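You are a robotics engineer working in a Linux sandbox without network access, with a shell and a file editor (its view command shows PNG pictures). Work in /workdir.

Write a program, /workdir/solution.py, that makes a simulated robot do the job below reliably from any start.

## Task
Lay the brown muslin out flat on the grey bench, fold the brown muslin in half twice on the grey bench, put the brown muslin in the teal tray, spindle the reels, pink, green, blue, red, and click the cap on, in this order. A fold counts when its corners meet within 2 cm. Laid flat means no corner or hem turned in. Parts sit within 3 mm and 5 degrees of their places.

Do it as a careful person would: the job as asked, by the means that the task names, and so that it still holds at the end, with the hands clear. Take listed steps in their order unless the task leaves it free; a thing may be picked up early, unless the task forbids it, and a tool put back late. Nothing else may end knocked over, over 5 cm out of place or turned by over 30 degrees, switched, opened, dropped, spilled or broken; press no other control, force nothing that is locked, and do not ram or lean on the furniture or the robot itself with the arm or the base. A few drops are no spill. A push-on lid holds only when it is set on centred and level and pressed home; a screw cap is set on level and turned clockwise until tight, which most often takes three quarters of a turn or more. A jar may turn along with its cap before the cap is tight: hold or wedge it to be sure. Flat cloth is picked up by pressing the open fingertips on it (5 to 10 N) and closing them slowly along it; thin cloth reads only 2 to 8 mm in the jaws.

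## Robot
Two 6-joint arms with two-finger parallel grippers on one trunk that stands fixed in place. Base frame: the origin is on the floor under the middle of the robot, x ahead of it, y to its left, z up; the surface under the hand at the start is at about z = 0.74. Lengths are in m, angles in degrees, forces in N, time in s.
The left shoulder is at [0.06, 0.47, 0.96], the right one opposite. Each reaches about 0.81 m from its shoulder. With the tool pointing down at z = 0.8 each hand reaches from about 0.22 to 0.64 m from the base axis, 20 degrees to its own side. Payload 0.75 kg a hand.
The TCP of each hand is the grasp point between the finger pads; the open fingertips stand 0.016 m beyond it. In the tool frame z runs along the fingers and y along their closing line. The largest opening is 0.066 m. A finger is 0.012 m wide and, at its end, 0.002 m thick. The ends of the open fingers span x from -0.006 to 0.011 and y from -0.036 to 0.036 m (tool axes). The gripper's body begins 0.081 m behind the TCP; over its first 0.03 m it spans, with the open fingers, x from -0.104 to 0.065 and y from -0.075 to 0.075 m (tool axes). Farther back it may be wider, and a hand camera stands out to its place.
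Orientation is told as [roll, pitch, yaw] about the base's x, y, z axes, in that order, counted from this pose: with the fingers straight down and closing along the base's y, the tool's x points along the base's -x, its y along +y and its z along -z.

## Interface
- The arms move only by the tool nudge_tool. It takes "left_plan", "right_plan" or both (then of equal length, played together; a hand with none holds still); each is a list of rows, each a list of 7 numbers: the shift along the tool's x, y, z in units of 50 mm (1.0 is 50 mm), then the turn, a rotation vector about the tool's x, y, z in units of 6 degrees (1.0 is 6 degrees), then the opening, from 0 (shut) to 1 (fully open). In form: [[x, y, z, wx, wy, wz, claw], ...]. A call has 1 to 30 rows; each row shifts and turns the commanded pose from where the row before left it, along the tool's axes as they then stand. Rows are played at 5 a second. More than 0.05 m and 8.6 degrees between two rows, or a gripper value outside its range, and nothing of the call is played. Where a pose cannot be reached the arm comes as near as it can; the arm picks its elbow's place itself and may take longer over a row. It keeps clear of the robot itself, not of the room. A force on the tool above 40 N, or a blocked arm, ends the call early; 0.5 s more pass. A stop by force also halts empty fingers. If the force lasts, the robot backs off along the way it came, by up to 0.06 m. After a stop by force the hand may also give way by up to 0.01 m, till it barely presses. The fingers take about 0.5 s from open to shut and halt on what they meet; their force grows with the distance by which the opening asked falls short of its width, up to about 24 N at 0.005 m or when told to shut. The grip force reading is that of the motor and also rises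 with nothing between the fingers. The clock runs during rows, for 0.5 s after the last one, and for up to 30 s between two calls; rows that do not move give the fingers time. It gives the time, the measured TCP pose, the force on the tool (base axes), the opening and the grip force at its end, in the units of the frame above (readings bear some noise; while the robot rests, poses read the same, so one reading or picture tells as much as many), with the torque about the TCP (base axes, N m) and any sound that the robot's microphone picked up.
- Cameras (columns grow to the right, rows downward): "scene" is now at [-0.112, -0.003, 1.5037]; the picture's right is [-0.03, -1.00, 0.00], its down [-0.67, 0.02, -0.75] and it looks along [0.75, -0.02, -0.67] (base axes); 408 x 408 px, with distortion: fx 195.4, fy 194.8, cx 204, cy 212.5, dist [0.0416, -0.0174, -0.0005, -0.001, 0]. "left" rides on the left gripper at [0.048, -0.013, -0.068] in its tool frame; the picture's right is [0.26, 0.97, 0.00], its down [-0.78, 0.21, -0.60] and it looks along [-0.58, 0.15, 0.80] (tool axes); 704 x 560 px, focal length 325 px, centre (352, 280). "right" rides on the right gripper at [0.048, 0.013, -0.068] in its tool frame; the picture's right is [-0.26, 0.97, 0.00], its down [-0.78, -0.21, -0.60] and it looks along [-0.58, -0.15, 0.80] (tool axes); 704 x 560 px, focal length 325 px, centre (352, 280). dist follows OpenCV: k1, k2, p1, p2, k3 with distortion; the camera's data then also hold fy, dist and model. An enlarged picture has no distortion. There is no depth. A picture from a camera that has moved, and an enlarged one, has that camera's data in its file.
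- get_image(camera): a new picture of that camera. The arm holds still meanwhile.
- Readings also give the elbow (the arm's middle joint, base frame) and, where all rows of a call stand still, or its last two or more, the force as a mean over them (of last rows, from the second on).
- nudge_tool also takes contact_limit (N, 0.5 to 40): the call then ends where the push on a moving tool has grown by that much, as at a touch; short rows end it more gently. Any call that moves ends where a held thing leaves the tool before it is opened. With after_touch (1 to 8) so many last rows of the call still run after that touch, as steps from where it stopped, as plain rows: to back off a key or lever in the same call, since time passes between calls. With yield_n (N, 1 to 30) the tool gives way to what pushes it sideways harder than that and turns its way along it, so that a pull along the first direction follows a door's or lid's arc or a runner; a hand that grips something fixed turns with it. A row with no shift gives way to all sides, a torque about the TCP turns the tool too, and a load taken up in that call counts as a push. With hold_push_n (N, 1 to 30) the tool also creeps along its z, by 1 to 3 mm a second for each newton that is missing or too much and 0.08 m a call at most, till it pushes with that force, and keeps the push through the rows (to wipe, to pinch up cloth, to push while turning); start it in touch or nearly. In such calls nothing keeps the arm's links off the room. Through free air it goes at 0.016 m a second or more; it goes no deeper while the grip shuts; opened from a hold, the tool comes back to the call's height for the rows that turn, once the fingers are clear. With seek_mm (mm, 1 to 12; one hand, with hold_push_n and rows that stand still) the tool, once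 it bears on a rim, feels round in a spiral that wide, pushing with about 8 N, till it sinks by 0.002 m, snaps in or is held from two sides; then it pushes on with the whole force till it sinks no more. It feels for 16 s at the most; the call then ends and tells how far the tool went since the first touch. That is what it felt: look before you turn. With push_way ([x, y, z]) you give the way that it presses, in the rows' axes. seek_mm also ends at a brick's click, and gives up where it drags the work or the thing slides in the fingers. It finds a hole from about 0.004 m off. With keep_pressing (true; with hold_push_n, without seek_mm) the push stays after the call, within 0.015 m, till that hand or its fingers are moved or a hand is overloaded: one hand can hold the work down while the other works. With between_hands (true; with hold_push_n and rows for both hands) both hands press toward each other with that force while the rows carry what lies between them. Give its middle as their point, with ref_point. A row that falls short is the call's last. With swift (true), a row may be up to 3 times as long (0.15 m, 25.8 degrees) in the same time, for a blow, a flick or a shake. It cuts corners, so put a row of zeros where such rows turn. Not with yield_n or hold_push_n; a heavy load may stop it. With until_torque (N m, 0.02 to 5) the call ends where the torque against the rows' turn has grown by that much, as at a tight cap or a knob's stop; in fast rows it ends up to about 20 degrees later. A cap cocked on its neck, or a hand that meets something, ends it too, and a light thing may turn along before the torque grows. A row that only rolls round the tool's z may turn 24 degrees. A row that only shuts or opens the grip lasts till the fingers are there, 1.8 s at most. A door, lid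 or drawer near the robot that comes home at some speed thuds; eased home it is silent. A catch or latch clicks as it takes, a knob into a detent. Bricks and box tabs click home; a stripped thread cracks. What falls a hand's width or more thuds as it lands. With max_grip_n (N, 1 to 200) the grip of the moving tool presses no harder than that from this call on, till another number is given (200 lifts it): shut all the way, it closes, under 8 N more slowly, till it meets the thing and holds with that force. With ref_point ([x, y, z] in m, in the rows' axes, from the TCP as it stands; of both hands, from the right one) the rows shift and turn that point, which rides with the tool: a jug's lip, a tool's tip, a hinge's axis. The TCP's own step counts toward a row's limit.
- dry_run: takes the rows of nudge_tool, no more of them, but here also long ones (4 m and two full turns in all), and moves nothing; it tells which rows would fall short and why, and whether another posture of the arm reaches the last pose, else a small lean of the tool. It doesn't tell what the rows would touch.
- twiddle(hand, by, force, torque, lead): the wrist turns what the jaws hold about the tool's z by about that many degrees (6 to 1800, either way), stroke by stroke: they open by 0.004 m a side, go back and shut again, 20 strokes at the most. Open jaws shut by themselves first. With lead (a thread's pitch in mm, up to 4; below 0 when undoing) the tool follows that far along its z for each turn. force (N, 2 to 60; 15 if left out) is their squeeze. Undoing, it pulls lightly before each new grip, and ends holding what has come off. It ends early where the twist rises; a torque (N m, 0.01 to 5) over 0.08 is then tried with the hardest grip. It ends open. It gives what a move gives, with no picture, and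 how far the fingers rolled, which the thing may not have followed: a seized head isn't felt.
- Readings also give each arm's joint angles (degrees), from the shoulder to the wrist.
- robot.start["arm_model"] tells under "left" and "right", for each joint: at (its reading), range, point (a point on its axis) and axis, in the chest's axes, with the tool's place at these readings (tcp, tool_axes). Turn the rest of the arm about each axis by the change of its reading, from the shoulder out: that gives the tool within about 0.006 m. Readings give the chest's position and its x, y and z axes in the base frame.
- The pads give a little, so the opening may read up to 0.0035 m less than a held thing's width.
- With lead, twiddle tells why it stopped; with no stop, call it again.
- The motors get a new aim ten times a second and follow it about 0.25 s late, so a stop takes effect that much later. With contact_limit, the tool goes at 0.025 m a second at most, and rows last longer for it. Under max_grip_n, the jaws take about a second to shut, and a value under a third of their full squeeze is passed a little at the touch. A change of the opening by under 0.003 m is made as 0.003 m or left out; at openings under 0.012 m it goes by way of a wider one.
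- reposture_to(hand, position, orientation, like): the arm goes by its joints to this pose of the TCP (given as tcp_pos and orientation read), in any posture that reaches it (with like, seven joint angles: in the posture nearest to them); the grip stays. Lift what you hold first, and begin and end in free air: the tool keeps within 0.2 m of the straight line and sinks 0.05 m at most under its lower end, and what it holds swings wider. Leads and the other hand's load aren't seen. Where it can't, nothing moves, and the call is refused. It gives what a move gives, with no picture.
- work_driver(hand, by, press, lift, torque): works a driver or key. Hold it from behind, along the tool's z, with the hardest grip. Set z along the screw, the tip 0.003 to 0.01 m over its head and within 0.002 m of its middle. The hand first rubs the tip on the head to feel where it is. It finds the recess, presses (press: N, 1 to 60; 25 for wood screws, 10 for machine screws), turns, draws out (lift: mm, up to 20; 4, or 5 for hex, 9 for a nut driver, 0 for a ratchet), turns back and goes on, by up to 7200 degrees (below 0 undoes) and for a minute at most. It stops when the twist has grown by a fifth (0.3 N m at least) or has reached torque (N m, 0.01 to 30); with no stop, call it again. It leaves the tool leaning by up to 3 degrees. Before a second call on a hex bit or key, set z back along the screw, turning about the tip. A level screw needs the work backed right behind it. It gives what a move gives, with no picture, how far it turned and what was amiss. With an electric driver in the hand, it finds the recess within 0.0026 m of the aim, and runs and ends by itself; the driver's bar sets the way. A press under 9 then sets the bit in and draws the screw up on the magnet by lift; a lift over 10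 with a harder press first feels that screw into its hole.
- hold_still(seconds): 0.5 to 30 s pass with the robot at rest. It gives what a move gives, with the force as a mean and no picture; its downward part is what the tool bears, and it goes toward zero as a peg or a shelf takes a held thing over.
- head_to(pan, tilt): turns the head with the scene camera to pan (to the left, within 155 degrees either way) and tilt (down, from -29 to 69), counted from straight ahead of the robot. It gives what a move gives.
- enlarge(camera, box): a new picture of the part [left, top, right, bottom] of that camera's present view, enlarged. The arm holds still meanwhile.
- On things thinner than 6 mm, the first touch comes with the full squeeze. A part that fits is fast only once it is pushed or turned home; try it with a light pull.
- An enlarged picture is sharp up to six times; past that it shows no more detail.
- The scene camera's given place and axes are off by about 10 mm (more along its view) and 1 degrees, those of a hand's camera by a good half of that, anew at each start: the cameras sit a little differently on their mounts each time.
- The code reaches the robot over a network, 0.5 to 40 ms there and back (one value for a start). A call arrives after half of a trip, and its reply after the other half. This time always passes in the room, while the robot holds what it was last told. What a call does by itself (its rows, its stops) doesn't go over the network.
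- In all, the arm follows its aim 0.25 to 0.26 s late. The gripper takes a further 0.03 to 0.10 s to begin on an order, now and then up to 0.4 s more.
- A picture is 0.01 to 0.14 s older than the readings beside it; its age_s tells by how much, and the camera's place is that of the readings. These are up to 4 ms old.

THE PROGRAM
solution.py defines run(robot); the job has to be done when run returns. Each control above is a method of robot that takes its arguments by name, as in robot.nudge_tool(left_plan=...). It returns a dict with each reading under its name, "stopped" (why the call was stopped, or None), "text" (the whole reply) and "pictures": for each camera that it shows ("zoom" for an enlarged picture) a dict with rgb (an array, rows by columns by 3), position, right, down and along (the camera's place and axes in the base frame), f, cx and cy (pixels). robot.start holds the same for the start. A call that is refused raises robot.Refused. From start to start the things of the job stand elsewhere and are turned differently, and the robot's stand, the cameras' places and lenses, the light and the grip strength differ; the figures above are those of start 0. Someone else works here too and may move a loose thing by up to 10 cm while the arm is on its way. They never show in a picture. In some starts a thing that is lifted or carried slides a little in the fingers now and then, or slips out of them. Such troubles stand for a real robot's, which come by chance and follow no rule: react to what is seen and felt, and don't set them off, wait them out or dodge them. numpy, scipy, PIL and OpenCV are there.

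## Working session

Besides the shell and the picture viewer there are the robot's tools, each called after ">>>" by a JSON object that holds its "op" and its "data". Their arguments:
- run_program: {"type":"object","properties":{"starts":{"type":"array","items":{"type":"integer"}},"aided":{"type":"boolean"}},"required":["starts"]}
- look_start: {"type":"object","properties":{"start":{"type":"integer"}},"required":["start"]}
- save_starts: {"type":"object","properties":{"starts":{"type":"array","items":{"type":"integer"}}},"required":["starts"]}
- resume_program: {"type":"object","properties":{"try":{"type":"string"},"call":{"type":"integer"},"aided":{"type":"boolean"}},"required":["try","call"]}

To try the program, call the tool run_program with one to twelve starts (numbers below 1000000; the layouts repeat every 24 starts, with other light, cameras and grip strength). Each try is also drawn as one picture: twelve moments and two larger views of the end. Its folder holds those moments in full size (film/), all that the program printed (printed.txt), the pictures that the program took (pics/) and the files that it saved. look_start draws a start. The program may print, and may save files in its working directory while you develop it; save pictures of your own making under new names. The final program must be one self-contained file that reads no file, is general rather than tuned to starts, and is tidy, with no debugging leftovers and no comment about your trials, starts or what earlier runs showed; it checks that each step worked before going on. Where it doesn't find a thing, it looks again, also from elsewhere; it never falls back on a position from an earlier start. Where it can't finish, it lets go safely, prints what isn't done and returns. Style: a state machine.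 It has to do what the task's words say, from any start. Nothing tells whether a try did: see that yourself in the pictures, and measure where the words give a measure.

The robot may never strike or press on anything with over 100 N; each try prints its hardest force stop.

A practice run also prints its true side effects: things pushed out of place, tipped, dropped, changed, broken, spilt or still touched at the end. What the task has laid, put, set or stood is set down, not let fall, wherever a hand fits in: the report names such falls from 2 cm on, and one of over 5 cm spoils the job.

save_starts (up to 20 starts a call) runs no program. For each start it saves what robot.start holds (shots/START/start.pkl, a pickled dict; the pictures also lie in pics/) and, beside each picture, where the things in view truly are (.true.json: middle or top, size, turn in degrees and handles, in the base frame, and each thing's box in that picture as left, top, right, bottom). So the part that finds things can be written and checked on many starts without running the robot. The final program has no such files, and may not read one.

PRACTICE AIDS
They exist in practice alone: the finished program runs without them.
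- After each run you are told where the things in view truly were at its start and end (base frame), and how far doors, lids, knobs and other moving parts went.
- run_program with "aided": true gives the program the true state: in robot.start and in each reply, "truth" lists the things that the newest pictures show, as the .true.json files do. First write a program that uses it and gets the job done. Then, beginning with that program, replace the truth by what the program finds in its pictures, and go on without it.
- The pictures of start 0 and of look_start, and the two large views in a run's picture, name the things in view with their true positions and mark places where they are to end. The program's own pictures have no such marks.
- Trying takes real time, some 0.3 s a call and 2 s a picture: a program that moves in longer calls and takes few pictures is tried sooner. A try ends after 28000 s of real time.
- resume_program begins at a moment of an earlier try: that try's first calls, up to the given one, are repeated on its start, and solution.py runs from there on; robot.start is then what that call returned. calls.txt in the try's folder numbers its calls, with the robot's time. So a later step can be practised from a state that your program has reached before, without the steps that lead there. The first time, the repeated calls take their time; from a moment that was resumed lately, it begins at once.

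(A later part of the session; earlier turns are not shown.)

```bash
cd /workdir; cat src/g_muslin.py
```

```text
# ---------------------------------------------------------------- the muslin

# The open fingers of a grip stand on both sides of a tip ("across"), on the cloth ("on"), or just inside a straight "edge".
Grip = namedtuple("Grip", "kind target spot axes opening")

PINCH_OPENING, PINCH_PRESS = 0.042, 6.0
BITE = 0.017            # a corner sticks out that far beyond a grip across it
EDGE_INSET = 0.012      # a grip at an edge lies that far inside it
TOP_INSET = 0.025       # and that far where it is to take the top layer alone
FLAP = 0.06             # a pinch leaves a kink, so it keeps that far from the corners
CLOSE_SPAN = 0.152      # between the fingertips, when they hold the second crease
CLOSE_LEAN = 24.0       # the right hand then leans that far, to leave room for the left
STRIP_WITHIN_REACH = 0.267      # the least x at which the right hand so reaches the hems
TOP_PINCHES = 0.028, 0.023, 0.019       # openings of pinches that are to leave the lower layer lying
TWO_LAYERS = 0.002              # the most that they read in the jaws
FOUR_LAYERS = 0.0024, 0.0075    # what they read; more is a fold that stands crosswise and holds them apart
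PLEAT_PULL = 0.05       # the crease is drawn that far along the bench to raise a pleat
PLEAT_TAKE_UP = 0.034   # a pleat that stands at the middle of the hems shortens them by at least that much
PLEAT_OFF_MIDDLE = 0.0075       # and shifts their middle by no more than that
# Opening and height of fingers that close in on a pleat.
PLEAT_FUNNEL = ((0.05, 0.024), (0.034, 0.021), (0.022, 0.017), (0.015, 0.013))
# Distance still to go and height of a hand that lays a hanging cloth out behind it, in cloth lengths.
LAY_ROUTE = ((1.15, 1.06), (1.15, 0.92), (0.8, 0.85), (0.57, 0.64), (0.36, 0.43), (0.18, 0.22), (0.06, 0.1), (0.0, 0.055))
# Share of the way and height of a hand that trails a hanging cloth out.
TRAIL_ROUTE = ((0.0, 0.46), (0.15, 0.42), (0.4, 0.33), (0.65, 0.24), (0.85, 0.17), (1.0, 0.11))
# Distance from the bench's front edge, height and tilt of hands that lay the cloth out toward that edge, its flap beyond it.
FLAT_ROUTE = ((0.32, 0.31, 0), (0.32, 0.27, 0), (0.21, 0.25, 0), (0.14, 0.19, -5), (0.07, 0.125, -15), (0.01, 0.08, -25),
              (-0.025, 0.055, -30), (-0.025, 0.018, -30))
# Distance from the bench's front edge and height of hands that hang the cloth before that edge and draw it up over it.
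OPEN_DRAPE = ((0.07, 0.33), (0.02, 0.35), (-0.05, 0.35)), ((-0.05, 0.2), (0.05, 0.18), (0.14, 0.135), (0.24, 0.07), (0.3, 0.03), (0.325, 0.014))
FOLDED_DRAPE = ((0.07, 0.21), (-0.04, 0.21), (-0.04, 0.1)), ((0.03, 0.085), (0.1, 0.05), (0.155, 0.025), (0.175, 0.01))
# The same for the twice folded cloth, with the tilt of the right hand.
SQUARE_DRAPE = ((-0.035, 0.2, 0), (-0.035, 0.1, 0)), ((0.03, 0.088, 0), (0.1, 0.05, -12), (0.155, 0.025, -25), (0.182, 0.011, -25))
CORNER_BITES, CORNER_PRESS = (0.022, 0.02, 0.018, 0.015), 5.0
# Distance toward the square's middle and height of the hand that lifts it by its corners.
CORNER_LIFT = ((0.005, 0.05), (0.03, 0.13), (0.07, 0.27))
# Distance along the tray's diagonal from its middle, and height of that hand.
TRAY_ROUTE = ((-0.23, 0.27), (-0.23, 0.24), (-0.16, 0.2), (-0.08, 0.15), (0.0, 0.1), (0.06, 0.055), (0.108, 0.018))


def bench_pose(spot, axes, rise=0.0):
    """The pose with the fingertips that far above the spot."""
    return tip_pose(at_height(spot, BENCH_Z + 0.002 + rise + FINGERTIP_HALF_WIDTH * abs(axes[2, 0])), axes)


def tilted(axes, degrees):
    """The axes turned so that the fingers point that much farther ahead of the robot."""
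    return turn([0.0, -np.radians(degrees), 0.0]) @ axes


def hover_pose(grip):
    """The pose from which the hand's camera sees the spot of the grip."""
    return bench_pose(grip.spot - 0.04 * grip.axes[:2, 2], grip.axes, 0.05)


class Muslin:
    """Spreading, folding and carrying the muslin on the free part of the bench."""

    def __init__(self, rig, front, right, posts):
        self.rig, self.front, self.right, self.posts = rig, front, right, posts
        self.place = np.array([front + 0.032, max(right + 0.02, -0.04)])    # of the near right corner, laid flat
        self.near = np.array([front + 0.2, right + 0.15])
        self.chance = np.random.default_rng(0)
        self.moves = []         # what has been tried since the cloth was last opened up or lay flat

    # -- looking

    def see(self):
        """The cloth on the free part of the bench, or else anywhere on it."""
        chart, sheet = Chart((self.front - 0.002, -0.45), (0.95, self.right + 0.75), 0.0015), None
        for size, least in (((0.46, 0.6), 0.004), ((0.46, 1.3), 0.002)):
            view = self.rig.scene_view(at_height(rectangle((self.front + 0.21, self.right + 0.2), size, 0.0), BENCH_Z))
            with contextlib.suppress(Trouble):
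                sheet = Sheet(view, chart, self.near, least)
            if sheet and view.sees(at_height(sheet.edge, BENCH_Z), 5).all():
                break
        if sheet is None:
            raise Trouble("the muslin is not in sight")
        self.near = sheet.middle
        snap(self.rig, sheet)  #D
        return sheet

    def see_close(self, hand, spot, radius=0.075):
        low = np.maximum(spot - radius, [self.front, -np.inf])
        view = self.rig.look(hand)
        save(f'h{self.rig.ncall:03d}', view)  #D
        return Sheet(view, Chart(low, spot + radius, radius / 110), spot, 0.0006)

    @staticmethod
    def lies_open(tip):
        """Whether a corner is square and whole, rather than turned in."""
        return abs(tip.angle - 90) < 9 and tip.crooked < 0.007 and tip.blunt < 0.0115

    def is_flat(self, sheet):
        tips = sheet.corners(0.15)
        sides = [norm(a.corner - b.corner) for a, b in zip(tips, tips[1:] + tips[:1])]
        return all(map(self.lies_open, tips)) and min(sides) > CLOTH_SIDE - 0.018 and sheet.share > 0.95

    def is_flat_but_near(self, sheet):
        """Whether the cloth lies flat as far as it lies on the bench, but hangs over its edge."""
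        _, right, left, _ = sheet.corners(0.12)
        hem, reach = left.corner - right.corner, (left.corner[0] + right.corner[0]) / 2 - self.front
        return (self.lies_open(left) and self.lies_open(right) and sheet.edge[:, 0].min() <= self.front + 0.003
                and norm(hem) > CLOTH_SIDE - 0.017 and abs(heading(hem) - 90) < 12 and sheet.share > 0.96 * min(reach / CLOTH_SIDE, 1.0)
                and 0.22 < min(left.corner[0], right.corner[0]) - self.front < CLOTH_SIDE + 0.012)

    @staticmethod
    def is_strip(sheet):
        """Whether the cloth lies folded once, if not well or with a pleat across it."""
        near_right, far_right, far_left, near_left = (tip.corner for tip in sheet.corners())
        return (0.37 < sheet.share < 0.58 and norm(far_left - far_right) > 0.26 and abs(heading(far_left - far_right) - 90) < 25
                and max(abs(norm(end) - CLOTH_SIDE / 2) for end in (far_left - near_left, far_right - near_right)) < 0.025)

    def see_in_tray(self, tray):
        corners = rectangle(tray[:2], np.full(2, TRAY_SIZE - 0.008), tray[2])
        view = self.rig.scene_view(at_height(corners, BENCH_Z), 0.02)
        sheet = Sheet(view, Chart(corners.min(0), corners.max(0), 0.001), tray, 0.004, TRAY_FLOOR)
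        snap(self.rig, sheet)  #D
        return sheet

    @staticmethod
    def is_folded(sheet, times, slack=0.0):
        """Whether the outline is that of the cloth folded so many times, edge on edge, with its crease across the bench."""
        tips = sheet.corners()
        over = np.array([norm(a.corner - b.corner) for a, b in zip(tips, tips[1:] + tips[:1])]) - np.tile(
            [CLOTH_SIDE / 2, CLOTH_SIDE / times], 2)
        log('   folded', times, f3(over * 1000, 0), f3(sheet.share * 2 ** times, 2))  #D
        return (all(abs(tip.angle - 90) < 28 and tip.blunt < 0.014 for tip in tips) and -0.018 - slack < over.min()
                and over.max() < 0.013 + slack and sheet.share * 2 ** times < 1.12)

    def lies_ready(self, sheet):
        """Whether the cloth lies flat, and where both hands can fold it."""
        return self.is_flat(sheet) and sheet.edge[:, 0].min() > self.front + 0.003 and all(self.side_grips(sheet).values())

    # -- taking hold

    def fits(self, hand, spot, axes, opening):
        fingers, pose = spot + np.outer((1, -1), opening / 2 * axes[:2, 1]), bench_pose(spot, axes)
        return (fingers[:, 0].min() > self.front + 0.002 and fingers[:, 1].min() > self.right - 0.065
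                and platform_gap(pose) > 0.004 and all(clearance(hand, pose, width, self.posts) > 0.006 for width in (opening, opening / 2, 0)))

    def plan_grip(self, hand, sheet, target, yaw=None):
        """The cost of the best way for that hand to pinch the cloth at the target, and that grip; or None."""
        arm, options = self.rig.arms[hand], []
        wanted = arm.heading_to(target) if yaw is None else yaw
        for turned in range(-60, 61, 15):
            spot = sheet.pinch_spot(target, wanted + turned, PINCH_OPENING)
            axes = None if spot is None else arm.level_grip(at_height(spot, BENCH_Z), wanted + turned)
            if axes is not None and self.fits(hand, spot, axes, PINCH_OPENING):
                options.append((abs(turned) / (100 if yaw is None else 30) + 100 * norm(spot - target) + (lean_of(axes) / 25) ** 2,
                                Grip("on", target, spot, axes, PINCH_OPENING)))
        return min(options, key=lambda option: option[0], default=None)

    @staticmethod
    def straddles(sheet, tip, yaw):
        """Spots and openings for a grip across the tip, the best first."""
        ways = ((sheet.straddle_spot(tip, yaw, opening, share * BITE), opening)
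                for share in (1.0, 0.85, 0.7) for opening in (0.064, 0.054))
        return ((spot, opening) for spot, opening in ways if spot is not None)

    def plan_tip(self, hand, sheet, tip):
        """Like plan_grip, for a grip across the tip or else as near to it as can be."""
        arm, options = self.rig.arms[hand], [self.plan_grip(hand, sheet, tip.point)]
        for turned in range(-110, 111, 10):
            yaw = arm.heading_to(tip.point) + turned
            askew = abs(wrap(yaw - heading(tip.inward), 180))
            for rank, (spot, opening) in enumerate(self.straddles(sheet, tip, yaw) if askew < 35 else ()):
                axes = arm.level_grip(at_height(spot, BENCH_Z), yaw)
                if axes is not None and self.fits(hand, spot, axes, opening):
                    options.append((askew / 40 + abs(turned) / 150 + rank / 5 + (lean_of(axes) / 25) ** 2,
                                    Grip("across", tip.point, spot, axes, opening)))
                    break
        return min(filter(None, options), key=lambda option: option[0], default=None)

    def edge_grip(self, hand, point, inward, yaw, inset=EDGE_INSET):
        """The grip just inside that point of an edge, or None."""
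        spot = point + inset * inward
        axes = self.rig.arms[hand].level_grip(at_height(spot, BENCH_Z), yaw)
        if axes is None or not self.fits(hand, spot, axes, PINCH_OPENING):
            return None
        return Grip("edge", point, spot, axes, PINCH_OPENING)

    def side_grips(self, sheet, along=None, inset=EDGE_INSET):
        """The grips on the left and the right hem, that far from the near corners or else in the middle."""
        near_right, far_right, far_left, near_left = sheet.corners()
        if along is None:
            points = {"left": (near_left.corner + far_left.corner) / 2, "right": (near_right.corner + far_right.corner) / 2}
        else:
            points = {"left": sheet.beside(near_left.index, -along), "right": sheet.beside(near_right.index, along)}
        return {h: self.edge_grip(h, points[h], inward, heading(inward), inset)
                for h in HANDS for inward in [unit(points[OTHER[h]] - points[h])]}

    def hover(self, grips):
        travel(self.rig, {h: hover_pose(g) for h, g in grips.items()}, 0.86, opening={h: FULL_OPENING for h in grips}, step=0.045)

    def aim(self, hand, grip):
        """The grip as the hand's own camera sees it from just above."""
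        sheet = self.see_close(hand, grip.spot)
        if grip.kind == "edge":
            shift = sheet.edge_shift(grip.target, unit(grip.spot - grip.target), 0.0, 0.024)
            return grip._replace(target=grip.target + shift, spot=grip.spot + shift)
        tips = [tip for tip in sheet.tips(0.024) if grip.kind == "across" and norm(tip.point - grip.target) < 0.03]
        for tip in sorted(tips, key=lambda tip: norm(tip.point - grip.target)):
            for spot, opening in self.straddles(sheet, tip, yaw_of(grip.axes)):
                if self.fits(hand, spot, grip.axes, opening):
                    return grip._replace(target=tip.point, spot=spot, opening=opening)
        spot = sheet.pinch_spot(grip.spot, yaw_of(grip.axes), PINCH_OPENING)
        if spot is None or norm(spot - grip.spot) > 0.035 or not self.fits(hand, spot, grip.axes, PINCH_OPENING):
            raise Trouble("the muslin is not where it was seen")
        return grip._replace(kind="on", spot=spot, opening=PINCH_OPENING)

    def holds(self, hand):
        return self.rig.jaws[hand] == 0 and self.rig.opening(hand) > 0.0002

    def pinch(self, hand, grip, press):
        """From just above, press the open fingertips down and shut them slowly; tells whether they caught the cloth."""
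        rig = self.rig
        down = bench_pose(grip.spot, grip.axes, grip.opening / 2 * abs(grip.axes[2, 1]))
        rig.move({hand: (down[0] + 0.015 * UP, grip.axes)}, within=0.002, opening={hand: grip.opening})
        if norm(rig.pose(hand)[0] - down[0]) > 0.025:
            raise Trouble("a hand did not get down to the muslin")
        rig.follow({hand: [down, rig.arms[hand].pressing_pose(*down, -0.7 * press * UP)]}, step=0.008, pressing=True)
        rig.set_jaws({hand: grip.opening}, rows=2, **pushing_down(rig, hand, press))
        log('  pressed', grip.kind, f3(grip.spot), 'yaw', round(yaw_of(grip.axes)), st(rig, hand))  #D
        for _ in range(4):
            if not rig.set_jaws({hand: 0.0}, rows=max(1 + int(rig.jaws[hand] / 0.007), 6), **pushing_down(rig, hand, press)):
                break
            rig.jaws[hand], rig.aim[hand] = rig.opening(hand), read_pose(rig.reading, hand)
        rig.follow({hand: [bench_pose(grip.spot, grip.axes, rise) for rise in (0.0, 0.015)]}, step=0.012)
        log('  shut', st(rig, hand)); save(f'g{rig.ncall:03d}', rig.look(hand))  #D
        if not self.holds(hand):
            rig.move({hand: hover_pose(grip)}, opening={hand: FULL_OPENING})
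        return self.holds(hand)

    def take(self, hand, grip):
        """Aim from above and take the cloth; gives the grip as it was made."""
        for _ in range(3):
            grip = self.aim(hand, grip)
            if self.pinch(hand, grip, PINCH_PRESS - (grip.kind == "across")):
                return grip
< truncated lines 243-412 >
...+ 0.04 + apart * (h == "left"),
                                 BENCH_Z + max(0.25 * up, lowest[h])]), axes[h]) for back, up in LAY_ROUTE] for h in HANDS}
        self.glide({h: route[0] for h, route in routes.items()})
        self.carry({h: route[1:] for h, route in routes.items()}, step=0.022)
        self.release(["left"])
        checkpoint(JOB[0], 'triangle')  #D
        sheet = self.see()
        tip = sheet.tip_toward(162).index
        inward = perp(unit(sheet.beside(tip, -0.02) - sheet.beside(tip, -0.1)))
        self.take_one("left", self.edge_grip("left", sheet.beside(tip, -FLAP), inward, heading(inward)))
        self.lay_by_hem(sheet)

    def plan_hem(self, sheet):
        """Both hands' grips beside the part of the outline that looks most like a hem, or None."""
        choices = []
        for a, b in itertools.permutations(sheet.tips(), 2):
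            length, inward = norm(b.point - a.point), perp(unit(b.point - a.point))
            bow = np.abs((sheet.arc(a.index, b.index) - a.point) @ inward).max()
            rest = sheet.arc(b.index, a.index)
            rest = rest[(rest - a.point) @ inward > FLAP - 0.005]
            if not (0.24 < length < 0.365 and bow < 0.04 and len(rest)):
                continue
            right, left = sorted((rest[0], rest[-1]), key=lambda point: point[1])
            plans = {hand: self.plan_grip(hand, sheet, point, heading(left - right) - 90)
                     for hand, point in (("left", left), ("right", right))}
            log('  hem', f3(a.point), f3(b.point), [p and f3(p[0], 1) for p in plans.values()])  #D
            if all(plans.values()) and hands_apart({h: hover_pose(grip) for h, (_, grip) in plans.items()}) > 0.03:
                doubt = abs(length - 0.338) / 0.03 + bow / 0.012 + corner_doubt(a) + corner_doubt(b) - 2 * inward[0]
                choices.append((doubt + sum(cost for cost, _ in plans.values()) / 4 + self.chance.random(),
                                {h: grip for h, (_, grip) in plans.items()}))
        return min(choices, key=lambda choice: choice[0])[1] if choices else None

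    def take_both(self, grips):
        if not all(grips.values()):
            raise Trouble("the muslin is out of reach")
        self.hover(grips)
        return {hand: self.take(hand, grip) for hand, grip in grips.items()}

    def take_top_layer(self, grips):
        """Like take_both, with ever smaller pinches until the jaws read no more than the top layer."""
        rig = self.rig
        self.hover(grips)
        for hand, grip in grips.items():
            for opening in TOP_PINCHES:
                grips[hand] = grip = self.aim(hand, grip)
                if self.pinch(hand, grip._replace(opening=opening), PINCH_PRESS - 1.0):
                    if rig.opening(hand) <= TWO_LAYERS or opening == TOP_PINCHES[-1]:
                        break
                    self.let_go([hand], 0.022)
                    rig.move({hand: hover_pose(grip)}, opening={hand: FULL_OPENING})
            else:
                raise Trouble("the fingers did not catch the top layer")
        return grips

    def lay_by_hem(self, sheet):
        """Hang the cloth from both hands and draw it over the bench's edge, so that its lower hem lies open."""
        rig = self.rig
        span = (rig.tip("left") - rig.tip("right"))[:2]
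        apart, centre, middle = norm(span) - 0.015, rig.tip("right")[:2] + span / 2, self.place[1] + CLOTH_SIDE / 2 + 0.005
        axes = {h: pointing(np.clip(wrap(yaw_of(rig.pose(h)[1]) + 90 - heading(span)), -80, 80)) for h in HANDS}
        lifted = {h: (at_height(centre + SIDE[h] * apart / 2 * unit(span) + 0.4 * (sheet.middle - centre), BENCH_Z + 0.15),
                      pointing(yaw_of(rig.pose(h)[1]))) for h in HANDS}
        if all(rig.arms[h].leaned_to_reach(*lifted[h]) is not None for h in HANDS):
            self.glide(lifted)
        self.glide({h: (np.array([self.front + 0.12, middle + SIDE[h] * apart / 2, BENCH_Z + 0.33]), axes[h]) for h in HANDS})
        log('  lay rough', f3(apart))  #D
        self.drape(middle, self.stretch(CLOTH_SIDE - 0.03), axes, OPEN_DRAPE)
        self.release(HANDS)

    def lay_flat(self, grips, span):
        """Lay the cloth out toward the robot, with the flap beyond the grips hanging over the edge, and draw that up."""
        apart, middle = span - 0.002, self.place[1] + CLOTH_SIDE / 2 - 0.015
        self.glide({h: (at_height(grip.spot + (0.06, 0.0), BENCH_Z + 0.16), grip.axes) for h, grip in grips.items()})
        routes = {h: [(np.array([self.front + x, middle + SIDE[h] * apart / 2, BENCH_Z + up]), tilted(pointing(-SIDE[h] * 90), tilt))
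                      for x, up, tilt in FLAT_ROUTE] for h in HANDS}
        log('  lay fine', f3(apart))  #D
        self.glide({h: route[0] for h, route in routes.items()})
        self.carry({h: route[1:] for h, route in routes.items()}, step=0.022)
        checkpoint(JOB[0], 'overhang')  #D
        sheet = self.see()
        if sheet.share < 0.47:
            raise Trouble("the muslin has not opened out")
        self.slide(sheet, middle)

    def slide(self, sheet, middle):
        """Press the fingertips on the cloth behind its far corners, and slide it on until it lies well on the bench.

        The strokes draw apart a little, which keeps the cloth taut between them."""
        rig, strokes = self.rig, {}
        for hand, behind in (("left", 0.04), ("right", 0.07)):
            side = sheet.edge[SIDE[hand] * (sheet.edge[:, 1] - middle) > 0.08]
            far = max(side[:, 0].max(initial=0.0), self.front + 0.21)
            spots = [np.array([x - behind, middle + SIDE[hand] * (CLOTH_SIDE / 2 - inset)])
                     for x, inset in zip(np.linspace(far, self.place[0] + CLOTH_SIDE, 5), (0.04, 0.029, 0.026, 0.024, 0.022))]
            axes = reachable_pose(rig, hand, at_height(spots[-1], BENCH_Z + 0.002), pointing(rig.arms[hand].heading_to(spots[2])))[1]
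            strokes[hand] = [rig.arms[hand].pressing_pose(*bench_pose(spot, axes), -(2.5 + lean_of(axes) / 10) * UP) for spot in spots]
        for hand, ((place, axes), *_) in strokes.items():
            if rig.jaws[hand] == 0:
                self.let_go([hand], 0.03)
            travel(rig, {hand: (place + 0.025 * UP, axes)}, 0.83, opening={hand: 0.008})
            rig.follow({hand: [(place, axes)]}, step=0.01, pressing=True)
            log('  press', st(rig, hand))  #D
        rig.follow({h: stroke[1:] for h, stroke in strokes.items()}, step=0.012, pressing=True)
        log('  drawn', *[st(rig, h) for h in HANDS])  #D
        rig.follow({h: [(stroke[-1][0] + 0.05 * UP, stroke[-1][1])] for h, stroke in strokes.items()}, step=0.015)
        park(rig)

    def drape(self, middle, apart, axes, route):
        """Hang the cloth in front of the bench and draw it up over the edge, which strokes its hem out."""
        for part, step in zip(route, (0.03, 0.023)):
            self.carry({h: [(np.array([self.front + x, middle + SIDE[h] * apart / 2, BENCH_Z + up]), axes[h]) for x, up in part]
                        for h in HANDS}, step)

    # -- folding

    def fold_once(self, sheet):
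        """Lift the cloth by the middles of two hems, so that its halves hang together, and lay them down."""
        grips = self.take_both(self.side_grips(sheet))
        apart = min(norm(grips["left"].spot - grips["right"].spot) - 0.002, CLOTH_SIDE - 0.026)
        checkpoint(JOB[0], 'gripped')  #D
        self.carry({h: [(at_height(grip.spot, BENCH_Z + up), grip.axes) for up in (0.08, 0.2)] for h, grip in grips.items()}, 0.025)
        peek(self.rig, 'lifted')  #D
        hang, draw = FOLDED_DRAPE
        draw += ((draw[-1][0] + max(STRIP_WITHIN_REACH - self.front, 0.001), draw[-1][1]),)
        self.drape(self.right + 0.16, apart, {h: pointing(-SIDE[h] * 90) for h in HANDS}, (hang, draw))
        self.release(HANDS, 0.03, rows=4)
        peek(self.rig, 'once')  #D

    def raise_pleat(self, sheet):
        """Pinch the middle of the first crease and draw it along the bench, which raises a pleat through both layers.

        Gives the right hand's grip at the other end of the pleat."""
        near_right, far_right, far_left, near_left = (tip.corner for tip in sheet.corners())
        crease = (far_left + far_right) / 2
        hems = (near_left + near_right) / 2
        along = unit(crease - hems)
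        left = self.take_one("left", self.edge_grip("left", crease, -along, heading(along), 0.009))
        start = self.rig.tip("left")[:2]
        self.carry({"left": [(at_height(start + way * along, BENCH_Z + 0.008), left.axes) for way in (0.0, PLEAT_PULL)]}, 0.02)
        near_right, _, _, near_left = (tip.corner for tip in self.see().corners())
        middle = (near_left + near_right) / 2
        log('  pleat', f3(CLOTH_SIDE - norm(near_left - near_right)), f3((middle - hems) @ perp(along)))  #D
        if CLOTH_SIDE - norm(near_left - near_right) < PLEAT_TAKE_UP or abs((middle - hems) @ perp(along)) > PLEAT_OFF_MIDDLE:
            raise Trouble("no upright pleat has risen in the middle of the strip")
        spot = middle + 0.015 * along
        axes = reachable_pose(self.rig, "right", at_height(spot, BENCH_Z + 0.003), pointing(heading(along), CLOSE_LEAN))[1]
        return Grip("edge", middle, spot, axes, PLEAT_FUNNEL[0][0])

    def take_pleat(self, grip):
        """Shut the right hand's fingers round the pleat without pressing on it, which would drag the top layer.

        They narrow as they come down, which stands the pleat upright, and shut at its foot."""
        rig = self.rig
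        self.hover({"right": grip})
        spot = grip.spot + self.see_close("right", grip.spot).edge_shift(grip.target, unit(grip.spot - grip.target), 0.03, 0.06)
        funnel = [(*bench_pose(spot, grip.axes, rise), width) for width, rise in PLEAT_FUNNEL for _ in range(2)]
        for rise in (0.003, 0.001):
            rig.move({"right": funnel[0][:2]}, within=0.0015, opening={"right": grip.opening}, step=0.015)
            rig.play({"right": funnel[2:]})
            save(f'g{rig.ncall:03d}', rig.look("right"))  #D
            rig.move({"right": bench_pose(spot, grip.axes, rise)}, within=0.0015, step=0.005)
            rig.set_jaws({"right": 0.0})
            log('  pleat shut', st(rig, "right")); save(f'g{rig.ncall:03d}', rig.look("right"))  #D
            if FOUR_LAYERS[0] <= rig.opening("right") <= FOUR_LAYERS[1]:
                return
            rig.set_jaws({"right": funnel[-1][2]})
        raise Trouble("the fingers did not catch all layers")

    def fold_twice(self, sheet):
        """Lift the strip by the middles of its long edges, turn it in the air and lay it down as a square.

        A pinch at the hems would take the top layer alone, so the right hand takes a pleat that the left has raised."""
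        self.take_pleat(self.raise_pleat(sheet))
        peek(self.rig, 'ridge')  #D
        checkpoint(JOB[0], 'gripped2')  #D
        self.drape_square()

    def drape_square(self):
        """Lift the cloth by its second crease, turn it, hang it before the bench's edge and draw it up over that."""
        left, right = (self.rig.tip(h) for h in HANDS)
        start, yaw, apart = (left + right)[:2] / 2, heading(left - right), min(norm(left - right) - 0.002, CLOSE_SPAN)
        edge = np.array([self.front, self.right + 0.125])

        def carry(stations, step):
            self.carry({h: [(at_height(middle + SIDE[h] * apart / 2 * toward(way), BENCH_Z + up),
                             tilted(pointing(way, CLOSE_LEAN), tilt) if h == "right" else pointing(way))
                            for middle, up, way, tilt in stations] for h in HANDS}, step)

        carry([(start, up, yaw, 0) for up in (0.11, 0.2)], 0.023)
        peek(self.rig, 'lifted', PAIRS[1]); log('  lifted w', self.rig.opening('left'), self.rig.opening('right'), f3(self.rig.tip('left') - self.rig.tip('right'))); save(f'g{self.rig.ncall:03d}', self.rig.look('right'))  #D
        carry([(start + t * (edge + (0.07, 0.0) - start), 0.2, yaw + t * (90 - yaw), 0) for t in (0.25, 0.5, 0.75, 1.0)], 0.022)
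        for part, step in zip(SQUARE_DRAPE, (0.03, 0.022)):
            carry([(edge + (x, 0.0), up, 90, tilt) for x, up, tilt in part], step)
        self.release(HANDS, 0.03, rows=4)
        peek(self.rig, 'laid', PAIRS[1])  #D

    # -- the tray

    def corner_grip(self, sheet, tip, yaw):
        """The left hand's deepest grip across the four corners of the folded square."""
        for bite in CORNER_BITES:
            spot = sheet.straddle_spot(tip, yaw, FULL_OPENING, bite)
            axes = None if spot is None else self.rig.arms["left"].level_grip(at_height(spot, BENCH_Z), yaw)
            if axes is not None:
                log('  bite', bite, self.fits("left", spot, axes, FULL_OPENING))  #D
                return Grip("across", tip.point, spot, axes, FULL_OPENING)
        raise Trouble("the corners of the muslin do not fit between the fingers")

    def take_corners(self, sheet):
        """Take all four corners of the folded square in one grip, which keeps them together."""
        corners, _, centre, _ = sheet.corners()
        yaw = heading(corners.corner - centre.corner)
        grip = self.corner_grip(sheet, corners, yaw)
        self.hover({"left": grip})
        for _ in range(3):
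            near = self.see_close("left", grip.spot)
            grip = self.corner_grip(near, near.tip_toward(yaw, 0.03), yaw)
            if self.pinch("left", grip, CORNER_PRESS):
                return grip
        raise Trouble("the fingers did not catch the corners")

    def lay_in_tray(self, sheet, tray):
        """Lift the square by its corners and draw it into the tray, over the tray's near left corner."""
        grip = self.take_corners(sheet)
        peek(self.rig, 'corners', PAIRS[1])  #D
        yaw, way = yaw_of(grip.axes), tray[2] - 45
        self.carry({"left": [(at_height(grip.spot - back * toward(yaw), BENCH_Z + up), grip.axes) for back, up in CORNER_LIFT]}, 0.02)
        peek(self.rig, 'lifted', PAIRS[1]); save(f'g{self.rig.ncall:03d}', self.rig.look('left')); log('  lifted', st(self.rig, 'left'))  #D
        route = [(at_height(tray[:2] + along * toward(way), BENCH_Z + up), pointing(way)) for along, up in TRAY_ROUTE]
        self.glide({"left": route[0]}, 0.025)
        save(f's{self.rig.ncall:03d}', self.rig.scene_view(at_height(rectangle(tray[:2], (0.5, 0.5), 0.0), BENCH_Z)))  #D
        self.carry({"left": route[1:]}, 0.018)
        self.release(["left"], 0.03, rows=4)
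        peek(self.rig, 'laid', PAIRS[1])  #D

    def take_off(self, sheet, tray):
        """Lift the cloth off the tray."""
        posts = self.posts
        self.posts = posts + [(*point, 0.006, BENCH_Z + TRAY_HEIGHT) for point in
                              polygon_edges(rectangle(tray[:2], np.full(2, TRAY_SIZE - 0.005), tray[2]), 0.0, 22, 0.0)[0][:, :2]]
        try:
            self.fetch(sheet)
        finally:
            self.posts = posts
```

```bash
cd /workdir; sed -n 240,415p src/g_muslin.py
```

```text
            grip = self.aim(hand, grip)
            if self.pinch(hand, grip, PINCH_PRESS - (grip.kind == "across")):
                return grip
        raise Trouble("the fingers did not catch the muslin")

    # -- carrying

    def carry(self, routes, step=0.03, within=None):
        """Take the cloth through waypoints (tip, axes), the hands leaning as far as their arms need."""
        rig = self.rig
        poses = {h: [reachable_pose(rig, h, tip, axes) for tip, axes in route] for h, route in routes.items()}
        stopped = rig.follow(poses, step=step) or rig.correct({h: route[-1] for h, route in poses.items()}, within)
        if stopped or not all(self.holds(hand) for hand in routes):
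            raise Trouble("the muslin slipped out of the fingers")

    def glide(self, goals, step=0.035):
        """Carry the cloth straight to each hand's (tip, axes)."""
        rig, routes = self.rig, {}
        shares = np.linspace(0, 1, 2 + int(max(norm(tip - rig.tip(h)) for h, (tip, _) in goals.items()) / 0.07))[1:]
        for hand, (tip, axes) in goals.items():
            here, now, last = rig.tip(hand), rig.pose(hand)[1], reachable_pose(rig, hand, tip, axes)[1]
            routes[hand] = [(here + t * (tip - here), now @ turn(t * rotvec_of(now.T @ last))) for t in shares]
        self.carry(routes, step)

    def stretch(self, most):
        """Move the hands apart until the cloth holds them back; tells how far apart they keep it taut."""
        rig, gain = self.rig, 0.016
        while True:
            apart = rig.tip("left") - rig.tip("right")
            if norm(apart) > most - 0.008:
                return min(norm(apart), most)
            self.carry({h: [(rig.tip(h) + SIDE[h] * 0.008 * unit(apart), rig.pose(h)[1])] for h in HANDS})
            gain, last = norm(rig.tip("left") - rig.tip("right")) - norm(apart), gain
            log('   stretch', f3(norm(apart) + gain), f3(gain), f3(rig.force('right')[1] - rig.force('left')[1], 1))  #D
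            if gain + last < 0.0225:
                return norm(apart) - 0.004

    def let_go(self, hands, opening=0.04, rows=2):
        """Open the hands where they are and lift them off."""
        rig = self.rig
        rig.set_jaws({h: opening for h in hands}, rows)
        rig.follow({h: [reachable_pose(rig, h, rig.tip(h) + 0.05 * UP, rig.pose(h)[1])] for h in hands}, step=0.02)

    def release(self, hands, opening=0.04, rows=2):
        self.let_go(hands, opening, rows)
        park(self.rig, hands)

    def put_down(self):
        """Bring whatever the hands still hold of the cloth well onto the free part of the bench, and let go."""
        rig = self.rig
        holding = [h for h in HANDS if rig.jaws[h] == 0]
        with contextlib.suppress(Trouble):
            park(rig, [OTHER[h] for h in holding if OTHER[h] not in holding])
        if any(rig.tip(h)[2] > BENCH_Z + 0.03 or rig.tip(h)[0] < self.front for h in holding):
            middle = np.mean([rig.tip(h)[:2] for h in holding], 0)
            inward = np.clip(middle, self.place + (0.1, 0.08), self.place + (0.16, 0.2)) - middle
            routes = {}
            for hand in holding:
                tip, axes = rig.tip(hand), rig.pose(hand)[1] if len(holding) == 2 else pointing(yaw_of(rig.pose(hand)[1]))
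                routes[hand] = [reachable_pose(rig, hand, at_height(tip[:2] + shift, z), axes) for shift, z in (
                    (inward / 2, max(tip[2], BENCH_Z + 0.3)), (inward, max(tip[2], BENCH_Z + 0.3)), (inward + (0.05, 0.0), BENCH_Z + 0.03))]
            rig.follow(routes)
        if holding:
            self.release(holding)

    # -- spreading

    def open_further(self, sheet):
        """One step toward flat: lay the cloth flat if its near hem lies open, lay it out by any hem that shows, or open it up.

        A move that has not helped is not repeated for ever. A corner that is turned in opens only when the cloth is turned over."""
        near_right, far_right, far_left, near_left = sheet.corners()
        hem, moves = near_left.corner - near_right.corner, self.moves
        hem_lies_open = (norm(hem) > CLOTH_SIDE - 0.02 and abs(heading(hem) - 90) < 30
                         and max(corner_doubt(near_left), corner_doubt(near_right)) < 2.5)
        corner_turned_in = moves[-1:] not in ([], ["hem"], ["open"]) and sheet.share > 0.96 and not self.is_flat(sheet)
        middle = (far_left.corner[1] + far_right.corner[1]) / 2
        if self.is_flat_but_near(sheet) and middle < self.place[1] + CLOTH_SIDE / 2 + 0.015 and moves[-2:] != ["slide"] * 2:
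            moves.append("slide")
            self.slide(sheet, middle)
        elif self.is_strip(sheet) and moves.count("unfold") < 2 and all(self.side_grips(sheet, FLAP, TOP_INSET).values()):
            moves.append("unfold")
            self.lay_flat(self.take_top_layer(self.side_grips(sheet, FLAP, TOP_INSET)), CLOTH_SIDE - 2 * TOP_INSET)
        elif (hem_lies_open and sheet.share > 0.6 and not corner_turned_in and moves[-2:] != ["flat"] * 2 and moves.count("flat") < 5
              and all(self.side_grips(sheet, FLAP).values())):
            moves.append("flat")
            grips = self.take_both(self.side_grips(sheet, FLAP))
            self.lay_flat(grips, norm(grips["left"].spot - grips["right"].spot))
        elif sheet.share > 0.55 and moves.count("hem") < 3 and (grips := self.plan_hem(sheet)):
            moves.append("hem")
            self.take_both(grips)
            self.lay_by_hem(sheet)
        elif choice := self.choose_top_layer(sheet) or self.choose_tip(sheet, sheet.tips(), ["left"]):
            moves[:] = ["open"]
            self.open_up(sheet, self.take_one(*choice))
        else:
            self.fetch(sheet)

    def choose_top_layer(self, sheet):
        """The left hand and its pinch on the top layer of a cloth that still lies folded twice, or None."""
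        if self.moves or not self.is_folded(sheet, 2, slack=0.02):
            return None
        plan = self.plan_grip("left", sheet, sheet.corners()[0].corner + (0.045, 0.035))
        return plan and ("left", plan[1])

    def choose_tip(self, sheet, tips, hands):
        """A hand and its grip at whichever of the tips looks most like a corner, or None."""
        choices = [(plan[0] / 3 + corner_doubt(tip) / 2 - 25 * norm(tip.point - sheet.middle) + self.chance.random(), hand, plan[1])
                   for tip in tips for hand in hands for plan in [self.plan_tip(hand, sheet, tip)] if plan]
        return min(choices, key=lambda choice: choice[0])[1:] if choices else None

    def take_one(self, hand, grip):
        if grip is None:
            raise Trouble("the muslin is out of reach")
        self.hover({hand: grip})
        return self.take(hand, grip)

    def trail(self, hand, sheet, grip, first, last):
        """Hang the cloth up by the hand that holds it, and trail it out between two places, the gripped tip ahead."""
        ahead = self.rig.arms[hand].heading_to((first + last) / 2)
        yaw = yaw_of(grip.axes) + heading(first - last) - heading(grip.spot - grip.target)
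        axes = pointing(ahead + np.clip(wrap(yaw - ahead), -100, 100))
        route = [(at_height(first + t * (last - first), BENCH_Z + up), axes) for t, up in TRAIL_ROUTE]
        self.glide({hand: (at_height((self.rig.tip(hand)[:2] + sheet.middle) / 2, BENCH_Z + 0.22), pointing(ahead))})
        self.glide({hand: route[0]})
        self.carry({hand: route[1:]}, step=0.025)

    def lay_down(self, hand):
        self.glide({hand: (at_height(self.rig.tip(hand), BENCH_Z + 0.03), pointing(yaw_of(self.rig.pose(hand)[1])))})
        self.release([hand])

    def fetch(self, sheet):
        """Lift the cloth with whichever hand reaches it, and lay it on the free part of the bench."""
        choice = self.choose_tip(sheet, sheet.tips(), HANDS)
        if choice is None:
            plans = [(*plan, hand) for hand in HANDS for point in sheet.edge[::25] for plan in [self.plan_grip(hand, sheet, point)] if plan]
            choice = min(plans, key=lambda plan: plan[0] + self.chance.random())[:0:-1] if plans else ("left", None)
        grip = self.take_one(*choice)
        self.trail(choice[0], sheet, grip, *np.array([[self.front + 0.08, self.right + 0.09], [self.front + 0.26, self.right + 0.1]]))
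        self.lay_down(choice[0])

    def take_crosswise(self, sheet, grip):
        """Trail the cloth out from the left hand. It then ends in a corner, and the right hand takes the far hem beside that."""
        first, last = np.array([self.front + 0.1, self.right + 0.05]), np.array([self.front + 0.21, self.right + 0.47])
        for _ in range(3):
            self.trail("left", sheet, grip, first, last)
            sheet = self.see()
            end = sheet.tip_toward(heading(first - last))
            hem = sheet.beside(end.index, 0.1) - sheet.beside(end.index, 0.04)
            plan = (self.plan_grip("right", sheet, sheet.beside(end.index, 0.075), heading(hem) - 90)
                    or self.plan_grip("right", sheet, sheet.beside(end.index, -FLAP)))
            log('  trail', f3(norm(end.point - last)), plan and f3(plan[0]))  #D
            if plan and norm(end.point - last) > 0.3:
                self.take_one("right", plan[1])
                return
            self.lay_down("left")
            sheet = self.see()
            grip = self.take_one(*self.choose_tip(sheet, [sheet.tip_toward(heading(first - last))], ["left"]) or ("left", None))
        raise Trouble("the muslin does not trail out")

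    def open_up(self, sheet, grip):
        """Lay the cloth out as a triangle; the left hand then changes over to the hem that juts out of it.

        The right hand keeps its corner hanging free, since it would stay creased if it were folded under."""
        rig = self.rig
        self.take_crosswise(sheet, grip)
        apart = np.clip(norm(rig.tip("left") - rig.tip("right")) - 0.02, 0.22, 0.38)
        axes = {h: pointing(-SIDE[h] * 35) for h in HANDS}
        self.glide({h: (np.array([self.front + 0.08, self.right + 0.22 + SIDE[h] * apart / 2, BENCH_Z + 0.3]), axes[h])
                    for h in HANDS})
        apart = self.stretch(0.43)
        lowest = {"left": 0.0, "right": FLAP + 0.02}
        routes = {h: [(np.array([self.front + 0.31 - 0.25 * back, self.right + 0.04 + apart * (h == "left"),
                                 BENCH_Z + max(0.25 * up, lowest[h])]), axes[h]) for back, up in LAY_ROUTE] for h in HANDS}
        self.glide({h: route[0] for h, route in routes.items()})
        self.carry({h: route[1:] for h, route in routes.items()}, step=0.022)
```

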